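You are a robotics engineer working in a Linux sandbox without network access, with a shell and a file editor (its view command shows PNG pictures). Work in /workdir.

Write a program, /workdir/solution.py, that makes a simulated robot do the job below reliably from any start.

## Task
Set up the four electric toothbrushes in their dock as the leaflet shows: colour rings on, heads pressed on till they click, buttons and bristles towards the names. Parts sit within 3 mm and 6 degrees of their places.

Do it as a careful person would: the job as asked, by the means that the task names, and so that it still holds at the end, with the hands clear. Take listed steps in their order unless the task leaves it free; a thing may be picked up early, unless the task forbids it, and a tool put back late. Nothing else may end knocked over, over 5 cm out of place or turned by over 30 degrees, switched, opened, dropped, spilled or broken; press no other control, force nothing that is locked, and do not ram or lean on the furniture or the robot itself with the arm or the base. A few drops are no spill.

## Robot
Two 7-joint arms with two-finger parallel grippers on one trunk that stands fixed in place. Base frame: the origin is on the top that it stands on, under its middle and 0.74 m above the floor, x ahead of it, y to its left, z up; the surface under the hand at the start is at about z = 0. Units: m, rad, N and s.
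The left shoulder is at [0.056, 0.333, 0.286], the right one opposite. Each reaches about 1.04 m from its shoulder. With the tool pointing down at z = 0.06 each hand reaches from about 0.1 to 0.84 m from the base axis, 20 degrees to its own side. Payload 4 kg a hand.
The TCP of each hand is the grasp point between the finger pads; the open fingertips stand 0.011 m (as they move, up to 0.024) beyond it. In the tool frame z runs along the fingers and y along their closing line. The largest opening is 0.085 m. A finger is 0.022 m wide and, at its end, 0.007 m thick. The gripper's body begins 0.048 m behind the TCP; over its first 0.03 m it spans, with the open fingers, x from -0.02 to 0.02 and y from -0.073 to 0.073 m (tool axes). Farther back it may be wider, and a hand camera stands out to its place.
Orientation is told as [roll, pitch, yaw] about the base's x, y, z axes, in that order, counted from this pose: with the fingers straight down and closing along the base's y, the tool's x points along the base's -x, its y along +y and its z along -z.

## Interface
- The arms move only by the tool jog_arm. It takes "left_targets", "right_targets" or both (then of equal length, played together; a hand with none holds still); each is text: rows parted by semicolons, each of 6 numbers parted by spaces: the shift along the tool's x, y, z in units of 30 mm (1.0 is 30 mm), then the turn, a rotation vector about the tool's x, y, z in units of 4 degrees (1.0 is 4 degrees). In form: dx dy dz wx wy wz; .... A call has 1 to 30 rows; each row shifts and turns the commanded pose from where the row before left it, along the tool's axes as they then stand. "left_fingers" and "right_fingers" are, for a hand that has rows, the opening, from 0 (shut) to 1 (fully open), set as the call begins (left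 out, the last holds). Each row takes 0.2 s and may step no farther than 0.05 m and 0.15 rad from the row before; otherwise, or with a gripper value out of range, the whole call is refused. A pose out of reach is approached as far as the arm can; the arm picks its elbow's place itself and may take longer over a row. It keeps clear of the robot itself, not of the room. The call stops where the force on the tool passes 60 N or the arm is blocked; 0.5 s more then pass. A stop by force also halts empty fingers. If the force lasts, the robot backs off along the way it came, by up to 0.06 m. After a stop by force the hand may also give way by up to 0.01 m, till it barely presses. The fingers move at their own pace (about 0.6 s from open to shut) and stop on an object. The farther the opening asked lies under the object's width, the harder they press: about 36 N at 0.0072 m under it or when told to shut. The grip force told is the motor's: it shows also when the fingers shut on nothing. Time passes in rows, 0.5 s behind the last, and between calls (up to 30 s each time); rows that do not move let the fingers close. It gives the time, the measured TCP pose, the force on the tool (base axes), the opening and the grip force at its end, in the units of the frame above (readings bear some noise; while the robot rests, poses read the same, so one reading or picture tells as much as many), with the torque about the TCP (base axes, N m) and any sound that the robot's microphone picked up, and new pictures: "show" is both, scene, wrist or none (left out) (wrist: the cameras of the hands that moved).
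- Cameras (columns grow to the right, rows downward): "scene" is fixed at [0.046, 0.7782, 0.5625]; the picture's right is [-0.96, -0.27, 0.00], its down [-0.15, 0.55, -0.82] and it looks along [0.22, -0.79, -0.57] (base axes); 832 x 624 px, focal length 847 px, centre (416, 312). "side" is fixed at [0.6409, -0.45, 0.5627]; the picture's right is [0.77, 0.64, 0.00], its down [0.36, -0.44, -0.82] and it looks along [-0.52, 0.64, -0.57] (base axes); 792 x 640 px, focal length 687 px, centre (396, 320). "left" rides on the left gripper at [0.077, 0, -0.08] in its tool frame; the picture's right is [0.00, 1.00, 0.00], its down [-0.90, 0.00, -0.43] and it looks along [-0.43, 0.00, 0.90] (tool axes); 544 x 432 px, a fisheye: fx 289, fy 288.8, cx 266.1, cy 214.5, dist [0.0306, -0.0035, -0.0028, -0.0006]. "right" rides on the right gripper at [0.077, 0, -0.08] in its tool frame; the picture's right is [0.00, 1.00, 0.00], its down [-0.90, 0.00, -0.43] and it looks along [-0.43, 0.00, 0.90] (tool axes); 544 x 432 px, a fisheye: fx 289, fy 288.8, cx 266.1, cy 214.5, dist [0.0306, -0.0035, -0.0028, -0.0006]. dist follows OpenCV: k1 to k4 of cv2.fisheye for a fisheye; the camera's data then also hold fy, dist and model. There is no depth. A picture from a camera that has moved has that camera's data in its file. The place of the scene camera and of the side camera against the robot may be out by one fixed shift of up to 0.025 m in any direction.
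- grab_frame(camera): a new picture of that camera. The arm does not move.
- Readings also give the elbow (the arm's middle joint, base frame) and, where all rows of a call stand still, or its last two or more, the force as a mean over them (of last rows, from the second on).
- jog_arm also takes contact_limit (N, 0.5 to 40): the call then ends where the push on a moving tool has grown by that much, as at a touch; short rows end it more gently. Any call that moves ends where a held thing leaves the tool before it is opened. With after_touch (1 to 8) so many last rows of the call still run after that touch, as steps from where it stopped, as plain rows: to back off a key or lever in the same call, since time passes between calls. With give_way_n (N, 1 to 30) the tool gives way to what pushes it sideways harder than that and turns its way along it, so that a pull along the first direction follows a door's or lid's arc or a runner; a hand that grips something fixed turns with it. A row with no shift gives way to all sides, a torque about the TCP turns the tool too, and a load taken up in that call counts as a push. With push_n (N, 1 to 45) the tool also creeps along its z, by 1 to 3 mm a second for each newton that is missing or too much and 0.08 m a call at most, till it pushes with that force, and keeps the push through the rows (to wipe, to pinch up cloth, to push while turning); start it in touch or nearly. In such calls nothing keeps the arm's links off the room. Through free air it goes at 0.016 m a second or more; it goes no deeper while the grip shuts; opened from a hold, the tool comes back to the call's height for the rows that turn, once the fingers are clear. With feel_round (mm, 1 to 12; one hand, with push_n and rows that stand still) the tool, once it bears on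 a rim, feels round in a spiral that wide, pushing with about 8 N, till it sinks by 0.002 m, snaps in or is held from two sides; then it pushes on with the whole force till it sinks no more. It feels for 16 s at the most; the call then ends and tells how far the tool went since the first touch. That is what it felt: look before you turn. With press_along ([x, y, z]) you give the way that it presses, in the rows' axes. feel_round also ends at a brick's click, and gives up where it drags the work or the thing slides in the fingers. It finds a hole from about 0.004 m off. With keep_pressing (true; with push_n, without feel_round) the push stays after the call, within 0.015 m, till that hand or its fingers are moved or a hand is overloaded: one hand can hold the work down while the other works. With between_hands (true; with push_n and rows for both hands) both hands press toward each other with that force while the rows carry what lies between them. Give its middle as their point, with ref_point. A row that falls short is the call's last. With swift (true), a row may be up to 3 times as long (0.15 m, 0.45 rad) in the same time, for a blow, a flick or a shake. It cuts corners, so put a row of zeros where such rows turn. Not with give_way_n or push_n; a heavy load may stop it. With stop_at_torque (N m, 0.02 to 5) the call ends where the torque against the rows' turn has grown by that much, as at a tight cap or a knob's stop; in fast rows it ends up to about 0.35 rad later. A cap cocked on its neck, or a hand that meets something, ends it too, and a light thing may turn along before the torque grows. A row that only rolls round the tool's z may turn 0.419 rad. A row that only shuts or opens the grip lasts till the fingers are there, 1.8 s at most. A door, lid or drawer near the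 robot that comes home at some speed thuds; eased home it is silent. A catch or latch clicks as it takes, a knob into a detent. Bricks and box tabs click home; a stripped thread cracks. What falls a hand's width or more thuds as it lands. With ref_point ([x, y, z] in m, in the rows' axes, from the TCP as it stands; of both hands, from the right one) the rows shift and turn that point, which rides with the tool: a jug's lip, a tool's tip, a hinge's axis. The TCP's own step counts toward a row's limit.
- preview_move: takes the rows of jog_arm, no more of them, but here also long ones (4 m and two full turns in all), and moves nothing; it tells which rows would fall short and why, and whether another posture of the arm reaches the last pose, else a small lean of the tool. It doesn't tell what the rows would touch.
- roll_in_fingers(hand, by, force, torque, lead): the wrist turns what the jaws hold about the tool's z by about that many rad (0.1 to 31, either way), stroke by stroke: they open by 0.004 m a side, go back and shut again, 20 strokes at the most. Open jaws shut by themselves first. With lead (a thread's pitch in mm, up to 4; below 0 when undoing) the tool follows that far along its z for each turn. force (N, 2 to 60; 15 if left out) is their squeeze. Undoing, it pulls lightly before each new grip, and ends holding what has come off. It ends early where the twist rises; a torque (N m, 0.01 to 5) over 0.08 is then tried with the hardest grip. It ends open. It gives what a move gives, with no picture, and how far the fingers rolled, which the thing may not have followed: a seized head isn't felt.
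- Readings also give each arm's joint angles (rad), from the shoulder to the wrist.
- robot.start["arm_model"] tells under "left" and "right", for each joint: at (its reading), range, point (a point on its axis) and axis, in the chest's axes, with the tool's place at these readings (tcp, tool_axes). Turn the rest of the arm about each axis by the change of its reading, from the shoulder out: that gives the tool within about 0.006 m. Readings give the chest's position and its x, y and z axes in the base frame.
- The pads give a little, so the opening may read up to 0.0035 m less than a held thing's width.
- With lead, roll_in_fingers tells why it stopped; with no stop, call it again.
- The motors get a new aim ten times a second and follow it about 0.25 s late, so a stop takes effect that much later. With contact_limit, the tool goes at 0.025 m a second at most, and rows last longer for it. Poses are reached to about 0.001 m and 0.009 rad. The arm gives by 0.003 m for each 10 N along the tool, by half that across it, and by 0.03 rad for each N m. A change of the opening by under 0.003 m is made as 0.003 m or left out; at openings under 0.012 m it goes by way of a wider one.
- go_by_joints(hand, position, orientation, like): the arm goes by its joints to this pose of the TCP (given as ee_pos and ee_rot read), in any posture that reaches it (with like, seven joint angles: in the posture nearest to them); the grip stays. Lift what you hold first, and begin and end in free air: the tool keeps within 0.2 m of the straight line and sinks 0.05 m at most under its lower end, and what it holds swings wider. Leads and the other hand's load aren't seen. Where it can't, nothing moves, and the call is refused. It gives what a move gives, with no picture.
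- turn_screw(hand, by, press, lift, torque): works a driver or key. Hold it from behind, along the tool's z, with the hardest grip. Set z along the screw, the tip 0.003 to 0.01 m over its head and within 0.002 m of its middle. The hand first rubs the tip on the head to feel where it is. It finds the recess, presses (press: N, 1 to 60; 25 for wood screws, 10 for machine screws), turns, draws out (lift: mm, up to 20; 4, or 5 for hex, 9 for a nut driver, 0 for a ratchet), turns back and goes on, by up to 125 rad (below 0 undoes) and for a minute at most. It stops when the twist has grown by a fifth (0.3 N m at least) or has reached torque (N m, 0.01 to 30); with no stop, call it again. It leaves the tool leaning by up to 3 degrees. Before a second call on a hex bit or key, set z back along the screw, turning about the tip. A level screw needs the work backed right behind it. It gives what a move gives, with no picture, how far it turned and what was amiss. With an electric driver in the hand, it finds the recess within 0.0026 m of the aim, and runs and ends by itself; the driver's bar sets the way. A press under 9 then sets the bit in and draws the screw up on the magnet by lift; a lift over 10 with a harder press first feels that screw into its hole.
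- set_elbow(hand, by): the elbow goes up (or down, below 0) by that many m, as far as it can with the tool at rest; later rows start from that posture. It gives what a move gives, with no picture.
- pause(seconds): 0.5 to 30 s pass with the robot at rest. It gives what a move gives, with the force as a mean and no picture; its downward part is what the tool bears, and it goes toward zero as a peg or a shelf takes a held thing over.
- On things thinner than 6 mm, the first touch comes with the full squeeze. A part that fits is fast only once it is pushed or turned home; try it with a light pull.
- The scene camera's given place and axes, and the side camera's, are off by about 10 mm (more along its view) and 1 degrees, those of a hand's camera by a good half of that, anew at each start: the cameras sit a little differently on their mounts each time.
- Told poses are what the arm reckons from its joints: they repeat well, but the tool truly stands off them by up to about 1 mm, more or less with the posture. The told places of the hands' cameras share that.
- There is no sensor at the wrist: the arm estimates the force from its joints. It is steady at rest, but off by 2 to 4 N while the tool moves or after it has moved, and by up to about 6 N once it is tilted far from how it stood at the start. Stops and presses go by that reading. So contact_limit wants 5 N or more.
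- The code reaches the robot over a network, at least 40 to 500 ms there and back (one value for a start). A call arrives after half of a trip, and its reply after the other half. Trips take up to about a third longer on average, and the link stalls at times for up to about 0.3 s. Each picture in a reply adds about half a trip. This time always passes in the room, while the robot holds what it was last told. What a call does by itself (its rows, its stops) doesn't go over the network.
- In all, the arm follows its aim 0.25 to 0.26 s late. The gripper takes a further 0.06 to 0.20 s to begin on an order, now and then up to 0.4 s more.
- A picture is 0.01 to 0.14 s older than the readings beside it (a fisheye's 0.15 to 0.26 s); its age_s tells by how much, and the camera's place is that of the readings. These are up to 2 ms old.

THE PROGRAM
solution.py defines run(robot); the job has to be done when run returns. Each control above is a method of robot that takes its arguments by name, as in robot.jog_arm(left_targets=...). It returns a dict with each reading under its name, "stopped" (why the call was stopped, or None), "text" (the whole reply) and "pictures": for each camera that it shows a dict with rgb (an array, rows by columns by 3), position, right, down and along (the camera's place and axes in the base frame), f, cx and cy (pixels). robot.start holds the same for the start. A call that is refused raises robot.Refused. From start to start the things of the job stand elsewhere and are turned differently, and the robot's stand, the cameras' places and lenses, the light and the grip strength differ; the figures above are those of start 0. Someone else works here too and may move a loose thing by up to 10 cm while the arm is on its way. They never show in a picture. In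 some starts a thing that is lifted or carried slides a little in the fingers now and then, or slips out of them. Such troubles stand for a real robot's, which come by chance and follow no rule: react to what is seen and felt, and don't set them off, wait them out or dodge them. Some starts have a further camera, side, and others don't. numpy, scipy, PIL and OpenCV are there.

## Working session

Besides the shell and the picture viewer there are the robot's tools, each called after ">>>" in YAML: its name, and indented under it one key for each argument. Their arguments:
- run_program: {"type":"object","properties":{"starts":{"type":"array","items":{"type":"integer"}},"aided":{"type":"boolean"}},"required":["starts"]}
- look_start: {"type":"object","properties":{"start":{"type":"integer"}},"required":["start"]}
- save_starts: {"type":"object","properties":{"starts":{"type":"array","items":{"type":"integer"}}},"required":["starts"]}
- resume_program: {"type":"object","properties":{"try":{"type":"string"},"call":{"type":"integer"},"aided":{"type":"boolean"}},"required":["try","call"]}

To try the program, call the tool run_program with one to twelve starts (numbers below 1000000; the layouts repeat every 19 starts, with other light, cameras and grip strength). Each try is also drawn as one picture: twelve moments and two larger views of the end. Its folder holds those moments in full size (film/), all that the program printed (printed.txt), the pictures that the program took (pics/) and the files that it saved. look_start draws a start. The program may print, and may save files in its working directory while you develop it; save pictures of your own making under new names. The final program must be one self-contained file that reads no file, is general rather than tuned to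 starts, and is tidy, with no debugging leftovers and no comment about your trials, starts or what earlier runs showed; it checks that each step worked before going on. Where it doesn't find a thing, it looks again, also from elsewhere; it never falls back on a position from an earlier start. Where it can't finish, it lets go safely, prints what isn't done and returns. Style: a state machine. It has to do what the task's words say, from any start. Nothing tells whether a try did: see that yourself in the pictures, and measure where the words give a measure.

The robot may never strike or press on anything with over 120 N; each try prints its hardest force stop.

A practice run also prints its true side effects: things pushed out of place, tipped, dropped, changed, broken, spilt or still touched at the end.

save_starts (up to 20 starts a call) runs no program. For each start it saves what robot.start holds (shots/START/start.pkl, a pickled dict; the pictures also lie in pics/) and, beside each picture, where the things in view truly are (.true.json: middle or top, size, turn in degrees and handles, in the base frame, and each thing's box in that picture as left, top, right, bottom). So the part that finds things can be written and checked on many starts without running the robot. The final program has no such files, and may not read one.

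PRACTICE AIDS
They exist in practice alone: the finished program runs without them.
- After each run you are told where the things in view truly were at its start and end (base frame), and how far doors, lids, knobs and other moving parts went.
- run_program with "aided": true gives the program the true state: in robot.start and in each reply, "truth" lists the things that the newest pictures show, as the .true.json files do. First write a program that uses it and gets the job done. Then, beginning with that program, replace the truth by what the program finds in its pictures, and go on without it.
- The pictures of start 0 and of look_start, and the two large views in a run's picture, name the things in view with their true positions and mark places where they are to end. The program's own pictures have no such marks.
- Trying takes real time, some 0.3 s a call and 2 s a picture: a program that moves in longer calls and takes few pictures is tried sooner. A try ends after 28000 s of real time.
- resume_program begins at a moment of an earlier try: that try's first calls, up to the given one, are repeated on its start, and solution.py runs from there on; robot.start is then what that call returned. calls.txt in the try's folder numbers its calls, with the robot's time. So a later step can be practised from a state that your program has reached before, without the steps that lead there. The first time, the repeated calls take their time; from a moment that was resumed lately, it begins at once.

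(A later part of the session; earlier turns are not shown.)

View /workdir/tmp/a.png

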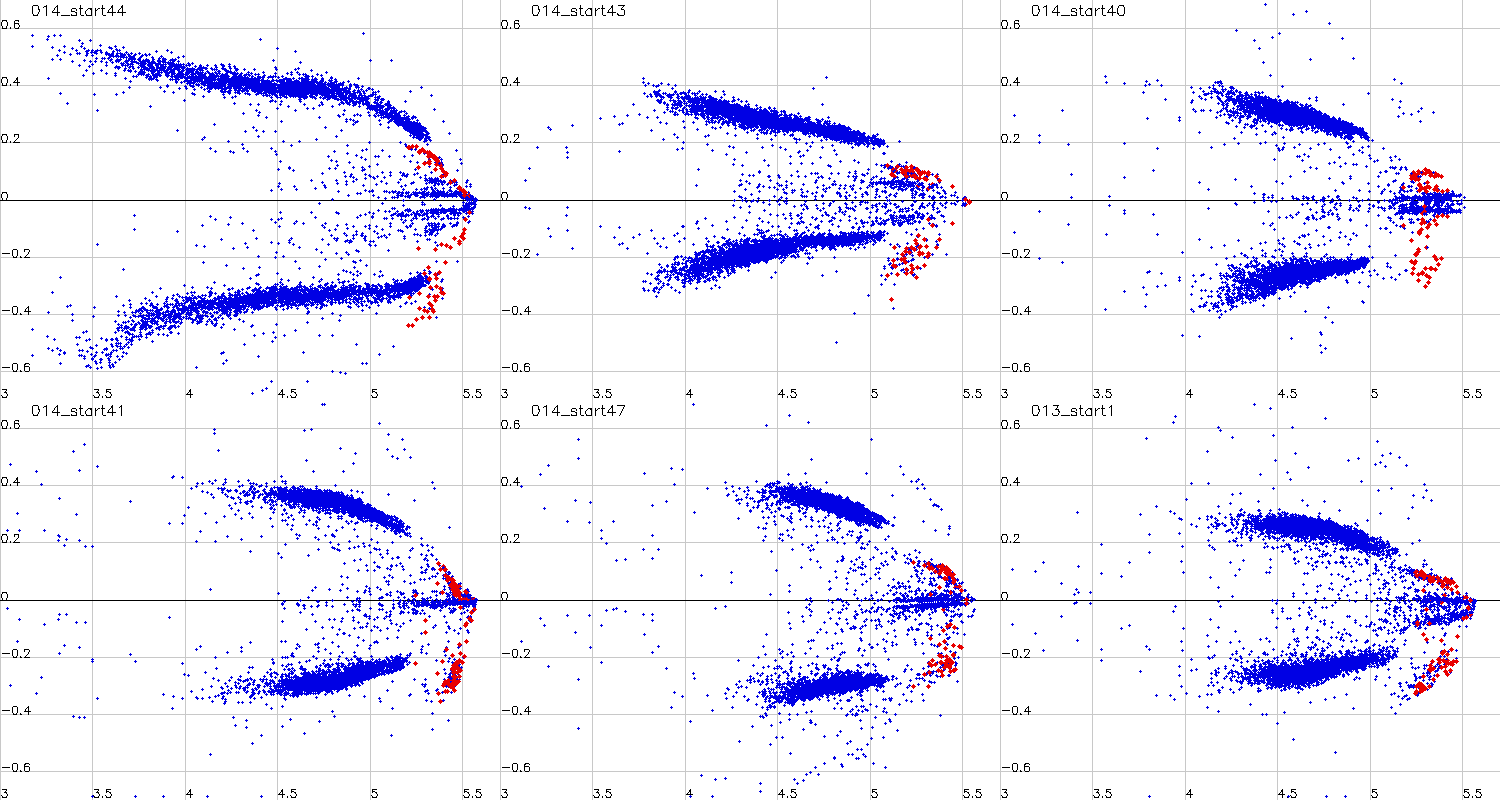

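```bash
cd /workdir; wc -l src/*.py; cat src/a_head.py src/b_kin.py
```

```text
  123 src/a_head.py
  276 src/b_kin.py
  126 src/c_hand.py
  121 src/d_view.py
  231 src/e_fit.py
  106 src/f_find.py
  248 src/g_parts.py
  366 src/h_scene.py
  418 src/i_job.py
 2015 total
"""Sets up four electric toothbrushes in their dock: handles, then colour rings, then heads.

Lengths are in metres, angles in radians, poses are (position, axes) in the base frame.
A part's z runs up its axis from its foot; its front (button, bristles, names) faces its -y.
"""
import copy
import math
from enum import Enum

import cv2
import numpy as np
from scipy import ndimage
from scipy.spatial.transform import Rotation

# ---------------------------------------------------------------- the product, as on the leaflet

BRUSHES = (("black", "red"), ("white", "purple"), ("pink", "yellow"), ("green", "blue"))

DOCK_HALF = (0.1275, 0.045)
DOCK_TOP, RIM_TOP = 0.020, 0.034
SOCKETS = np.array([[(k - 1.5) * 0.06, 0.008, DOCK_TOP] for k in range(4)])
DOTS = SOCKETS + [-0.014, -0.036, 0.0]
HOLDER_HALF = (0.085, 0.025)
HOLDER_TOP = 0.012
PEGS = np.array([[(k - 1.5) * 0.04, 0.0, HOLDER_TOP] for k in range(4)])
LEAFLET_HALF, LEAFLET_DEPTH, LEAFLET_TOP = 0.21, 0.155, 0.265

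SHOULDER, NECK_TOP, SHAFT_TOP = 0.140, 0.148, 0.170
PANEL_FOOT, PANEL_TOP, PANEL_ANGLE = 0.029, 0.101, 0.663
BUTTON, BUTTON_RADIUS = np.array([0.0, -0.0145, 0.088]), 0.0049
RING_HEIGHT, RING_OUTER, RING_INNER = 0.008, 0.0084, 0.0063
HEAD_LENGTH, DISC_AT, DISC_RADIUS = 0.077, 0.070, 0.007
HEAD_LOOSE = 0.006
HANDLE_PROFILE = ((0.0, 0.0135), (0.110, 0.0135), (0.126, 0.0125), (SHOULDER, 0.009))
HEAD_PROFILE = ((0.0, 0.007), (0.020, 0.0065), (0.050, 0.0036), (0.063, 0.0036))

# ---------------------------------------------------------------- geometry

UP = np.array([0.0, 0.0, 1.0])
FRONT = np.array([0.0, -1.0, 0.0])
TOOL_DOWN = np.diag([-1.0, 1.0, -1.0])


def turn(vector):
    """Rotation matrices for rotation vectors."""
    vector = np.asarray(vector, float)
    return Rotation.from_rotvec(vector.reshape(-1, 3)).as_matrix().reshape(vector.shape[:-1] + (3, 3))


def turn_of(matrix):
    """Rotation vectors for rotation matrices."""
    return Rotation.from_matrix(matrix.reshape(-1, 3, 3)).as_rotvec().reshape(matrix.shape[:-1])


def about_y(angle):
    return turn(np.multiply.outer(angle, [0.0, 1.0, 0.0]))


def about_z(angle):
    return turn(np.multiply.outer(angle, UP))


def tool_axes(yaw, pitch):
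    """The tool pointing down, its fingers swung ahead by pitch, then turned by yaw."""
    return about_z(yaw) @ about_y(-np.asarray(pitch)) @ TOOL_DOWN


def apply(matrix, vector):
    return (matrix @ np.asarray(vector)[..., None])[..., 0]


def inverse(matrix):
    return np.swapaxes(matrix, -1, -2)


def compose(pose, local):
    """A pose that is given in another pose's frame."""
    return pose[0] + apply(pose[1], local[0]), pose[1] @ local[1]


def undo(pose):
    return -apply(inverse(pose[1]), pose[0]), inverse(pose[1])


def raised(pose, height):
    return pose[0] + height * UP, pose[1]


def length(vector):
    return np.linalg.norm(vector, axis=-1)


def unit(vector):
    return vector / (length(vector)[..., None] + 1e-12)


def wrap(angle):
    return (angle + math.pi) % (2 * math.pi) - math.pi


def yaw_of(axes):
    return math.atan2(axes[1, 0] - axes[0, 1], axes[0, 0] + axes[1, 1])


def frame_along(way):
    """Axes whose z points that way, and whose x is level."""
    level = unit(np.cross(UP, way) + [1e-7, 0, 0])
    return np.stack([level, np.cross(way, level), way], -1)


def grid(*ranges):
    """Every combination of the values, one per row."""
    return np.stack(np.meshgrid(*ranges, indexing="ij"), -1).reshape(-1, len(ranges))


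def circle(count):
    angle = np.arange(count) * 2 * math.pi / count
    return np.stack([np.cos(angle), np.sin(angle), np.zeros(count)], -1)


class Trouble(Exception):
    """A step that did not work out."""


# ---------------------------------------------------------------- kinematics and clearance

FINGERTIP, OPEN_TIP = 0.024, np.array([0.0, 0.0, 0.011])
OPEN = 0.085
JOINT_MARGIN = 0.28
CRUISE, LEAST_RISE = 0.21, 0.095
CAMERA_PLACE = np.array([0.077, 0.0, -0.08])
CAMERA_AXES = about_y(-0.4442) @ about_z(math.pi / 2)


def hand_spheres(opening):
    """The gripper as spheres (x, y, z, radius) in the tool's frame, safety margins included."""
    half = opening / 2
    finger = [(x, half + 0.004, 0.020, 0.0055) for x in (-0.007, 0.007)]
    finger += [(x, half + 0.0075, z, 0.010) for x in (-0.004, 0.004) for z in (0.010, 0.0, -0.010)]
    finger += [(x, half + y, -0.023, 0.013) for x in (-0.006, 0.006) for y in (0.010, 0.027)]
    finger += [(0.0, half + 0.029 + (0.033 - half) * s, -0.030 - 0.038 * s, 0.014) for s in (0.2, 0.6, 1.0)]
    finger += [(x, half / 2 + 0.010, -0.040, 0.014) for x in (-0.010, 0.010)]
    finger += [(0.0, 0.042, -0.080, 0.020), (0.0, 0.018, -0.067, 0.026), (0.066, 0.022, -0.148, 0.034)]
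    body = [(0.0, 0.0, -z, 0.050) for z in (0.115, 0.15, 0.19, 0.23, 0.27)]
    body += [(-0.040, 0.0, -0.098, 0.034), (0.083, 0.0, -0.093, 0.029)]
    return np.array(finger + [(x, -y, z, r) for x, y, z, r in finger] + body)


def hand_boxes(opening):
    """What the hand's camera sees of the gripper, as boxes (middle, half size) in the tool's frame."""
    half = opening / 2
    tip = FINGERTIP - 0.057 + math.sqrt(0.057 ** 2 - (half - 0.005) ** 2)
    finger = [((0, half + 0.004, tip - 0.019), (0.0118, 0.0045, 0.0198)),
              ((0, half + 0.012, tip - 0.032), (0.0118, 0.005, 0.016)),
              ((0, half + 0.021, tip - 0.064), (0.019, 0.017, 0.027)),
              ((0, 0.035, -0.097), (0.021, 0.036, 0.04))]
    return [(np.array(middle) * (1, side, 1), size) for middle, size in finger for side in (1, -1)]


def from_segment(points, start, end):
    along = end - start
    share = np.clip(((points - start) * along).sum(-1) / (along * along).sum(-1), 0, 1)
    return length(points - start - share[..., None] * along)


class Space:
    """Solid things: what an arm has to keep clear of, and what a camera cannot see through."""

    def __init__(self, *others):
        self.capsules = [capsule for other in others for capsule in other.capsules]
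        self.boxes = [box for other in others for box in other.boxes]
        self.fields = [field for other in others for field in other.fields]

    def add_capsule(self, start, end, radius):
        self.capsules.append([*start, *end, radius])

    def add_box(self, middle, axes, half):
        self.boxes.append((np.asarray(middle), axes, np.asarray(half)))

    def distance(self, points):
        flat = points.reshape(-1, 3)
        parts = [self._distance(flat[i:i + 8000]) for i in range(0, len(flat), 8000)]
        return np.concatenate(parts + [[]]).reshape(points.shape[:-1])

    def _distance(self, points):
        table = np.array(self.capsules)
        start, along, radius = table[:, :3], table[:, 3:6] - table[:, :3], table[:, 6]
        way = unit(along)
        ahead = points @ way.T - (start * way).sum(1)
        share = np.clip(ahead, 0, length(along))
        square = (points ** 2).sum(1)[:, None] - 2 * points @ start.T + (start ** 2).sum(1)
        nearest = (np.sqrt(np.abs(square - share * (2 * ahead - share))) - radius).min(1)
        for middle, axes, half in self.boxes:
            beyond = np.abs((points - middle) @ axes) - half
            nearest = np.minimum(nearest, length(np.maximum(beyond, 0)) + np.minimum(beyond.max(1), 0))
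        for field in self.fields:
            nearest = np.minimum(nearest, field(points))
        return nearest

    def depth(self, eye, rays):
        """How far the eye sees along each ray."""
        depth = np.full(len(rays), np.inf)
        for *ends, radius in self.capsules:
            start, end = np.reshape(ends, (2, 3))
            way = unit(end - start)
            slant = rays @ way
            share = ((eye - start) @ way - slant * (rays @ (eye - start))) / (1.000001 - slant ** 2)
            nearest = start + np.clip(share, 0, length(end - start))[:, None] * way - eye
            ahead = (nearest * rays).sum(1)
            inside = radius ** 2 + ahead ** 2 - (nearest ** 2).sum(1)
            depth = np.where((inside > 0) & (ahead > 0), np.minimum(depth, ahead - np.sqrt(np.abs(inside))), depth)
        for middle, axes, half in self.boxes:
            shares = (np.array([-half, half])[:, None] - (eye - middle) @ axes) / (rays @ axes + 1e-12)
            enters, leaves = shares.min(0).max(1), shares.max(0).min(1)
            depth = np.where((enters < leaves) & (leaves > 0), np.minimum(depth, enters), depth)
        return depth

    def hides(self, eye, points):
        return self.depth(eye, unit(points - eye)) < length(points - eye)

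    def hand_room(self, position, axes, spheres):
        """Least clearance of the hand at each pose; the fingertips may come down to the table."""
        centres = position[..., None, :] + spheres[:, :3] @ inverse(axes)
        over_table = np.where(spheres[:, 2] > -0.015, 1.0, centres[..., 2])
        return (np.minimum(self.distance(centres), over_table) - spheres[:, 3]).min(-1)


class Chain:
    """The seven joints of one arm; every method takes many postures at once."""

    def __init__(self, start, side):
        model = start["arm_model"][side]
        origin, chest = np.array(start["chest position"]), np.array(start["chest axes"]).T
        self.rest = np.array(model["at"])
        self.low, self.high = np.array(model["range"]).T
        self.points = np.array(model["point"]) @ chest.T + origin
        self.axes = unit(np.array(model["axis"]) @ chest.T)
        self.tcp = chest @ model["tcp"] + origin
        self.tool = turn(turn_of(chest @ np.array(model["tool_axes"]).T))
        self.cross = np.array([np.cross(np.eye(3), axis) for axis in self.axes])
        tip, self.straight_tool, points, axes = self.forward(np.zeros(7))
        self.signs = np.sign(axes[np.arange(7), [2, 1, 2, 1, 2, 1, 2]])
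        self.foot = np.append(points[0, :2], 0.0)
        self.shoulder = self.foot + UP * points[1, 2]
        self.upper, self.fore, self.hand = np.diff([*points[[1, 3, 5], 2], tip[2]])

    def forward(self, joints):
        """The tool's position and axes, and the joints' points and axes."""
        change = np.asarray(joints) - self.rest
        rotation = np.broadcast_to(np.eye(3), change.shape[:-1] + (3, 3))
        shift = np.zeros(change.shape[:-1] + (3,))
        points, axes = [], []
        for i, cross in enumerate(self.cross):
            points.append(rotation @ self.points[i] + shift)
            axes.append(rotation @ self.axes[i])
            angle = change[..., i, None, None]
            rotation = rotation @ (np.eye(3) + np.sin(angle) * cross + (1 - np.cos(angle)) * (cross @ cross))
            shift = points[-1] - rotation @ self.points[i]
        return rotation @ self.tcp + shift, rotation @ self.tool, np.stack(points, -2), np.stack(axes, -2)

    def follow(self, joints, position, axes, rounds=2):
        """The postures reached on going to nearby poses with the least joint motion, and the miss."""
        for _ in range(rounds):
            tip, tool, points, pins = self.forward(joints)
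            twist = np.cross(inverse(tool), inverse(axes)).sum(-2) / 2
            miss = np.concatenate([position - tip, twist], -1)
            columns = np.concatenate([np.cross(pins, tip[..., None, :] - points), pins], -1)
            pull = np.linalg.solve(inverse(columns) @ columns + 1e-5 * np.eye(6), miss[..., None])
            joints = joints + np.clip((columns @ pull)[..., 0], -0.5, 0.5)
        return joints, length(miss)

    def slack(self, joints):
        """Distance from the ends of the joints' ranges, past the margin."""
        return np.minimum(joints - self.low, self.high - joints).min(-1) - JOINT_MARGIN

    def postures(self, position, axes):
        """Elbow-up postures for poses, and for each the number of its pose."""
        swivels = np.radians([-75, -50, -25, 0, 25, 50, 75])
        index, swivel, flip_shoulder, flip_wrist = grid(np.arange(len(position)), swivels, [1, -1], [1, -1]).T
        index = index.astype(int)
        reach = position[index] - self.hand * axes[index, :, 2] - self.shoulder
        span, way = length(reach), unit(reach)
        cosine = np.clip((span ** 2 + self.upper ** 2 - self.fore ** 2) / (2 * span * self.upper), -1, 1)
        aside = unit(np.cross(UP, way))
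        bulge = np.cos(swivel)[:, None] * np.cross(way, aside) + np.sin(swivel)[:, None] * aside
        upper = cosine[:, None] * way + np.sqrt(1 - cosine ** 2)[:, None] * bulge
        hinge = np.cross(bulge, way)
        bend = np.arccos(np.clip((unit(reach - self.upper * upper) * upper).sum(-1), -1, 1))
        frame = np.stack([np.cross(hinge, upper), hinge, upper], -1)
        wrist = inverse(frame @ about_y(bend)) @ axes[index] @ self.straight_tool.T
        joints = np.column_stack([self._angles(frame, flip_shoulder), bend, self._angles(wrist, flip_wrist)])
        joints *= self.signs
        keep = self.slack(joints) > -0.03
        joints, miss = self.follow(joints[keep], position[index[keep]], axes[index[keep]], 3)
        good = (miss < 1e-3) & (self.slack(joints) > 0)
        return joints[good], index[keep][good]

    @staticmethod
    def _angles(matrix, flip):
        """The turns about z, y and z that make up the matrices."""
        return np.column_stack([np.arctan2(flip * matrix[:, 1, 2], flip * matrix[:, 0, 2]),
                                flip * np.arccos(np.clip(matrix[:, 2, 2], -1, 1)),
                                np.arctan2(flip * matrix[:, 2, 1], -flip * matrix[:, 2, 0])])

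    def links(self, joints):
        """The arm in one posture as capsules (start, end, radius)."""
        tip, tool, points, pins = self.forward(joints)
        return [(self.foot, self.shoulder, 0.048),
                (self.shoulder - 0.012 * pins[1], self.shoulder + 0.012 * pins[1], 0.048),
                (points[1], points[3], 0.047), (points[3], points[5], 0.055),
                (points[5], tip - 0.1 * tool[:, 2], 0.05),
                (tip - 0.14 * tool[:, 2] + 0.02 * tool[:, 0], tip - 0.05 * tool[:, 2], 0.085)]

    def arm_room(self, joints, space):
        """Least clearance of the links from the space, and of the hand from its own arm."""
        tip, tool, points, _ = self.forward(joints)
        shoulder, elbow, wrist = (points[..., i, None, :] for i in (1, 3, 5))
        centres = np.concatenate([shoulder + (elbow - shoulder) * np.linspace(0.3, 1, 5)[:, None],
                                  elbow + (wrist - elbow) * np.linspace(0.25, 1, 4)[:, None]], -2)
        radii = np.array([0.075, 0.075, 0.075, 0.075, 0.09, 0.07, 0.065, 0.065, 0.08])
        outside = (np.minimum(space.distance(centres), centres[..., 2] - 0.02) - radii).min(-1)
        hand = np.array([[0, 0, 0.0], [0, 0, -0.06], [0.05, 0, -0.12], [0, 0, -0.14], [0, 0, -0.22]])
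        hand = tip[..., None, :] + hand @ inverse(tool)
        own = np.minimum(from_segment(hand, self.foot, self.shoulder), from_segment(hand, shoulder, elbow))
        return np.minimum(outside, (own - [0.095, 0.135, 0.12, 0.115, 0.115]).min(-1))

    def room(self, joints, space, spheres):
        tip, tool, _, _ = self.forward(joints)
        return np.minimum(self.arm_room(joints, space), space.hand_room(tip, tool, spheres))

    def stations(self, position, axes, rise, space, spheres):
        """For each pose, the cost of working there and the best posture at the top of the way down to it.

        The hand comes straight down by rise. Poses that cannot be served cost infinitely much.
        """
        rise = np.broadcast_to(rise, len(position))
        costs, tops = np.full(len(position), np.inf), np.zeros((len(position), 7))
        shares = np.linspace(0, 1, int(rise.max() / 0.012) + 1)
        room = space.hand_room(position, axes, spheres)
        open_ = np.flatnonzero(room > 0)
        column = position[open_] + (shares[:, None] * rise[open_])[..., None] * UP
        room[open_] = space.hand_room(column, axes[open_], spheres).min(0)
        open_ = np.flatnonzero(room > 0)
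        if not len(open_):
            return costs, tops
        joints, index = self.postures(position[open_], axes[open_])
        index = open_[index]
        slack, arm = np.full(len(index), np.inf), np.full(len(index), np.inf)
        for share in np.linspace(0, 1, math.ceil(rise.max() / 0.06) + 1):
            joints, miss = self.follow(joints, position[index] + np.outer(share * rise[index], UP), axes[index])
            slack = np.minimum(slack, self.slack(joints))
            arm = np.minimum(arm, self.arm_room(joints, space))
            keep = (slack > 0) & (arm > 0) & (miss < 0.02)
            joints, index, slack, arm = joints[keep], index[keep], slack[keep], arm[keep]
        elbow = self.forward(joints)[2][:, 3, 2]
        cost = (2.5 * np.exp(-room[index] / 0.006) + 1.5 * np.exp(-arm / 0.025) + np.exp(-slack / 0.15)
                + 2.0 * np.maximum(0.6 - elbow, 0) + 0.25 * (np.abs(joints[:, 2]) + np.abs(joints[:, 4])))
        for i in np.argsort(-cost):
            costs[index[i]], tops[index[i]] = cost[i], joints[i]
        return costs, tops

    def route(self, start, goal, space, spheres):
        """Postures from start to goal that are joined by clear straight lines in joint space."""
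        need = min(0.008, self.room(np.array([start, goal]), space, spheres).min() - 0.003)

        def clear(a, b):
            line = np.linspace(a, b, int(np.abs(b - a).max() / 0.05) + 2)
            return all(self.room(part, space, spheres).min() > need for part in (line[::5], line))

        if clear(start, goal):
            return [start, goal]
        rng = np.random.default_rng(0)
        vias = start + rng.uniform(0, 1, (1500, 1)) * (goal - start)
        vias += rng.normal(size=vias.shape) * rng.uniform(0.1, 0.9, (len(vias), 1))
        vias = np.concatenate([vias] + [self._raised(end) for end in (start, goal)])
        vias = vias[self.slack(vias) > -0.15]
        vias = vias[self.room(vias, space, spheres) > 0.015]
        vias = vias[np.argsort(length(vias - start) + length(vias - goal))]
        from_start, to_goal = [], []
        for via in vias[:250]:
            first, second = clear(start, via), clear(via, goal)
            if first and second:
                return [start, via, goal]
            from_start += [via] * first
            to_goal += [via] * second
        for a in from_start[:15]:
            for b in to_goal[:15]:
                if clear(a, b):
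                    return [start, a, b, goal]
        raise Trouble("no clear way for the arm")

    def _raised(self, joints):
        """Postures with the tool straight above where it is in the given one."""
        tip, tool, _, _ = self.forward(joints)
        found = [joints]
        for height in (0.04, 0.08, 0.12, 0.16):
            found.append(self.follow(found[-1], tip + height * UP, tool)[0])
        return np.array(found[1:])
```

```bash
cd /workdir; cat src/c_hand.py src/d_view.py
```

```text
# ---------------------------------------------------------------- motion

class Hand:
    """One arm with its gripper and camera."""

    def __init__(self, robot, side):
        self.robot, self.side = robot, side
        self.chain = Chain(robot.start, side)
        self.inward = -1 if side == "left" else 1
        self.rest = np.array([0.3 * self.inward, -0.4, 0, 0.4, 0, 1.6, 0]) * self.chain.signs
        self.resting = False
        self.mount = np.zeros(3), np.eye(3)
        self.table_tint = np.array([0.31, -0.29, 4.6])
        self.offsets = []
        self.note(robot.start)
        self.aim = self.pose

    def note(self, reply):
        """Takes in the readings of a reply; poses are told in the frame that the camera's place is told in."""
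        read = {key[len(self.side) + 1:]: value for key, value in reply.items() if key.startswith(self.side + "_")}
        self.joints = np.array(read["joint angles"])
        self.opening = read["width"]
        self.force = np.array(read.get("mean force", read["force"]))
        self.clicked = any(line.startswith("heard") and ("snap" in line or "click" in line)
                           for line in reply.get("text", "").splitlines())
        position = np.array(read["ee_pos"])
        axes = Rotation.from_euler("xyz", read["ee_rot"]).as_matrix() @ TOOL_DOWN
        picture = reply.get("pictures", {}).get(self.side)
        if picture is not None:
            self.view = View(picture, self)
            seen_position, seen_axes = self.view.tool
            self.offsets.append([*(seen_position - position), *turn_of(seen_axes @ axes.T)])
        offset = np.median(self.offsets[-9:], 0) if self.offsets else np.zeros(6)
        self.pose = position + offset[:3], turn(offset[3:]) @ axes

    def _rows(self, pose, step):
        start, start_axes = self.aim
        shift, spin = pose[0] - start, turn_of(start_axes.T @ pose[1])
        count = max(1, math.ceil(length(shift) / step), math.ceil(length(spin) / min(0.14, 6 * step)))
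        return [[*shift @ start_axes @ turn(spin * i / count) / count / 0.03, *np.degrees(spin / count) / 4]
                for i in range(count)]

    def _targets(self, rows):
        return {self.side + "_targets": "; ".join(" ".join(f"{value:.5f}" for value in row) for row in rows)}

    def _call(self, control, **arguments):
        """Tells whether the call ended at a touch that it was to stop at; any other stop is trouble."""
        try:
            reply = control(**arguments)
        except self.robot.Refused as refusal:
            raise Trouble(f"a move was refused: {refusal}") from None
        self.note(reply)
        stopped = reply["stopped"]
        if stopped:
            self.aim = self.pose
            if not ("contact_limit" in arguments and "asked" in stopped):
                raise Trouble(stopped)
        return bool(stopped)

    def can_reach(self, pose):
        return "fall short" not in self.robot.preview_move(**self._targets(self._rows(pose, 0.045)))["text"]

    def glide(self, pose, step=0.035, touch=None, look=False):
        """Goes straight to a pose. With touch, ends at that force and tells whether it did."""
        rows = self._rows(pose, step) + [[0] * 6] * (3 if look else 0)
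        for i in range(0, len(rows), 30):
            options = {"contact_limit": touch} if touch else {}
            if look and i + 30 >= len(rows):
                options["show"] = "wrist"
            if self._call(self.robot.jog_arm, **self._targets(rows[i:i + 30]), **options):
                return True
        astray = length(self.pose[0] - pose[0]) > 0.002 or length(turn_of(self.pose[1].T @ pose[1])) > 0.02
        self.aim = self.pose if astray else pose
        return False

    def wait(self):
        self._call(self.robot.jog_arm, **self._targets([[0] * 6] * 3))

    def look(self):
        self._call(self.robot.jog_arm, **self._targets([[0] * 6] * 2), show="wrist")

    def fingers(self, opening):
        self._call(self.robot.jog_arm, **self._targets([[0] * 6]), **{self.side + "_fingers": opening / OPEN})

    def open_wide(self):
        if self.opening < OPEN - 0.001:
            self.fingers(OPEN)

    def push_home(self, floor, force):
        """Pushes straight down in small steps, up to that force or down to that height; tells whether it clicked."""
        start, unloaded = self.pose[0], self.force[2]
        clicked = self.clicked
        while not clicked and self.force[2] - unloaded < force and self.pose[0][2] > floor:
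            drift = (self.pose[0] - start) * (1, 1, 0)
            goal = self.aim[0] - 0.6 * drift - 0.002 * UP, self.aim[1]
            self._call(self.robot.jog_arm, **self._targets(self._rows(goal, 0.001) + [[0] * 6] * 2))
            self.aim, clicked = goal, self.clicked
        eased = raised(self.aim, 0.0003 * max(self.force[2] - unloaded, 0))
        self._call(self.robot.jog_arm, **self._targets(self._rows(eased, 0.004)))
        self.aim = eased
        return clicked

    def travel(self, goal, space, spheres):
        """Goes to a posture by a clear way that keeps as high over the table as its ends allow."""
        tips, tools, _, _ = self.chain.forward(np.array([self.joints, goal]))
        lowest = (tips[:, 2:] + tools[:, 2] @ spheres[:, :3].T - spheres[:, 3]).min()
        space = Space(space)
        space.add_box(np.zeros(3), np.eye(3), (2, 2, min(lowest - 0.015, CRUISE - 0.025)))
        stops = self.chain.route(self.joints, goal, space, spheres)
        self.resting = False
        for start, end in zip(stops, stops[1:]):
            for joints in self._legs(start, end):
                position, axes, _, _ = self.chain.forward(joints)
                angles = Rotation.from_matrix(axes @ TOOL_DOWN).as_euler("xyz")
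                self._call(self.robot.go_by_joints, hand=self.side, position=position.tolist(),
                           orientation=angles.tolist(), like=joints.tolist())
                self.aim = self.pose
        self.resting = goal is self.rest

    def _legs(self, start, end):
        """Cuts a line in joint space into legs along which the tool goes nearly straight."""
        tips = self.chain.forward(np.linspace(start, end, 13))[0]
        sags = min(tips[0, 2], tips[-1, 2]) - tips[:, 2].min() > 0.02
        if length(tips - np.linspace(tips[0], tips[-1], 13)).max() < 0.1 and not sags:
            return [end]
        return self._legs(start, (start + end) / 2) + self._legs((start + end) / 2, end)


# ---------------------------------------------------------------- pictures

# Each colour as its hue, the leeway in hue (both in degrees), and its ranges of saturation and lightness.
COLOURS = {
    "table": (-38, 15, 0.19, 0.65, -1.4, 1.0),
    "wood": (-72, 24, 0.11, 0.45, 0.25, 9),
    "white": (0, 999, -1, 0.19, 0.10, 9),
    "black": (0, 999, -1, 0.36, -9, -0.65),
    "pink": (20, 18, 0.16, 9, -0.6, 9),
    "green": (-138, 28, 0.22, 9, -1.0, 9),
    "red": (-10, 14, 0.48, 9, -1.4, 0.7),
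    "purple": (50, 20, 0.24, 9, -1.0, 0.9),
    "yellow": (-77, 17, 0.36, 9, -0.9, 1.0),
    "blue": (120, 26, 0.16, 9, -1.0, 0.75),
    "bristle": (158, 22, 0.17, 9, -0.9, 9),
}
# Weights under which the change in tint from a handle's body to its grey panel sums to more than 1.
PANEL_STEPS = {"black": (0, 0, 2.4), "white": (0, 0, -5.9), "pink": (-7.8, -2.9, 0), "green": (5.3, 4.8, 0)}
TABLE_TINT = np.array([0.27, -0.21, 0.0])


def ramp(value, width):
    return np.clip(0.5 + value / width, 0, 1)


class View:
    """One picture of a hand's camera, with the place that it was taken from."""

    def __init__(self, picture, hand):
        self.hand = hand
        self.rgb = np.asarray(picture["rgb"])
        self.opening = hand.opening
        self.focal = np.array([picture["f"], picture.get("fy", picture["f"])])
        self.centre = np.array([picture["cx"], picture["cy"]])
        self.bend = np.append(np.asarray(picture["dist"], float)[::-1], 1.0)
        axes = turn(turn_of(np.array([picture["right"], picture["down"], picture["along"]]).T @ CAMERA_AXES.T))
        self.tool = picture["position"] - axes @ CAMERA_PLACE, axes
        self.size = np.array(self.rgb.shape[1::-1])
        self.light = cv2.GaussianBlur((self.rgb / np.float32(255)) ** 2.2, (0, 0), 0.7)
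        self.gripper = Space()
        for middle, half in hand_boxes(hand.opening):
            self.gripper.add_box(self.tool[0] + axes @ middle, axes, half)
        self.lattice = grid(np.arange(0.0, self.size[1], 4), np.arange(0.0, self.size[0], 4))[:, ::-1]
        self.depth = None
        self.tones = None

    @property
    def place(self):
        shift, spin = self.hand.mount
        return self.tool[0] + self.tool[1] @ (OPEN_TIP + shift + spin @ (CAMERA_PLACE - OPEN_TIP))

    @property
    def axes(self):
        return self.tool[1] @ self.hand.mount[1] @ CAMERA_AXES

    def project(self, points):
        local = (points - self.place) @ self.axes
        aside = length(local[..., :2]) + 1e-12
        angle = np.minimum(np.arctan2(aside, local[..., 2]), 1.6)
        return self.centre + self.focal * local[..., :2] * (angle * np.polyval(self.bend, angle ** 2) / aside)[..., None]

    def rays(self, pixels):
        flat = (pixels - self.centre) / self.focal
        angle = bent = length(flat) + 1e-12
        for _ in range(5):
            angle = bent / np.polyval(self.bend, angle ** 2)
        local = np.concatenate([flat * (np.sin(angle) / bent)[..., None], np.cos(angle)[..., None]], -1)
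        return local @ self.axes.T

    def shows(self, pixels, margin):
        within = (pixels > margin).all(-1) & (pixels < self.size - 1 - margin).all(-1)
        return within & (length((pixels - self.centre) / self.focal) < 1.08)

    def on_level(self, pixels, height):
        """Where the pixels' rays meet the level plane at that height."""
        rays = self.rays(pixels)
        return self.place + rays * ((height - self.place[2]) / np.minimum(rays[..., 2:], -0.02))

    @staticmethod
    def sample(image, pixels):
        """The image's values at the pixels, zero outside of it."""
        flat = pixels.reshape(-1, 2).astype(np.float32)
        padded = np.concatenate([flat, np.zeros((1024 - len(flat) % 1024, 2), np.float32)]).reshape(-1, 1024, 2)
        values = cv2.remap(image, padded, None, cv2.INTER_LINEAR).reshape((-1,) + image.shape[2:])
        return values[:len(flat)].reshape(pixels.shape[:-1] + image.shape[2:])

    def screen(self, space):
        """Notes what stands in the camera's way, besides its own gripper."""
        depth = Space(space, self.gripper).depth(self.place, self.rays(self.lattice))
        depth = np.where(self.shows(self.lattice, -1), np.minimum(depth, 3.0), 0).astype(np.float32)
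        self.depth = cv2.erode(depth.reshape(math.ceil(self.size[1] / 4), -1), np.ones((3, 3)))

    def _tones(self):
        """Hue, saturation and lightness, with the table as the reference for the light's tint and strength."""
        logs = np.log(cv2.GaussianBlur(self.rgb.astype(np.float32), (0, 0), 0.7) + 8)
        tint = np.dstack([logs[..., 0] - logs[..., 1], logs[..., 2] - logs[..., 1], logs.mean(-1)])
        spots = self.on_level(self.lattice, 0.0)
        values = tint[::4, ::4].reshape(-1, 3)[self.sees(spots) & (length(spots - [0.28, -0.05, 0]) < 0.45)]
        brown = values[(values[:, 0] > 0.17) & (values[:, 1] < -0.1) & (np.abs(values[:, :2].sum(1)) < 0.22)]
        if len(brown) > 300:
            self.hand.table_tint = np.median(brown, 0)
        return tint - (self.hand.table_tint - TABLE_TINT).astype(np.float32)

    def sees(self, points):
        return self.sample(self.depth, self.project(points) / 4) > length(points - self.place)

    def tints(self, points):
        if self.tones is None:
            self.tones = self._tones()
        return self.sample(self.tones, self.project(points))

    def likeness(self, points, colour):
        """How well the picture has that colour at the points, from 0 to 1."""
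        hue, leeway, palest, fullest, darkest, lightest = COLOURS[colour]
        red, blue, light = np.moveaxis(self.tints(points), -1, 0)
        saturation = np.hypot(red, blue)
        off = np.abs(np.degrees(wrap(np.arctan2(blue, red) - math.radians(hue))))
        return (ramp(leeway - off, 8) * ramp(saturation - palest, 0.08) * ramp(fullest - saturation, 0.08)
                * ramp(light - darkest, 0.3) * ramp(lightest - light, 0.3))
```

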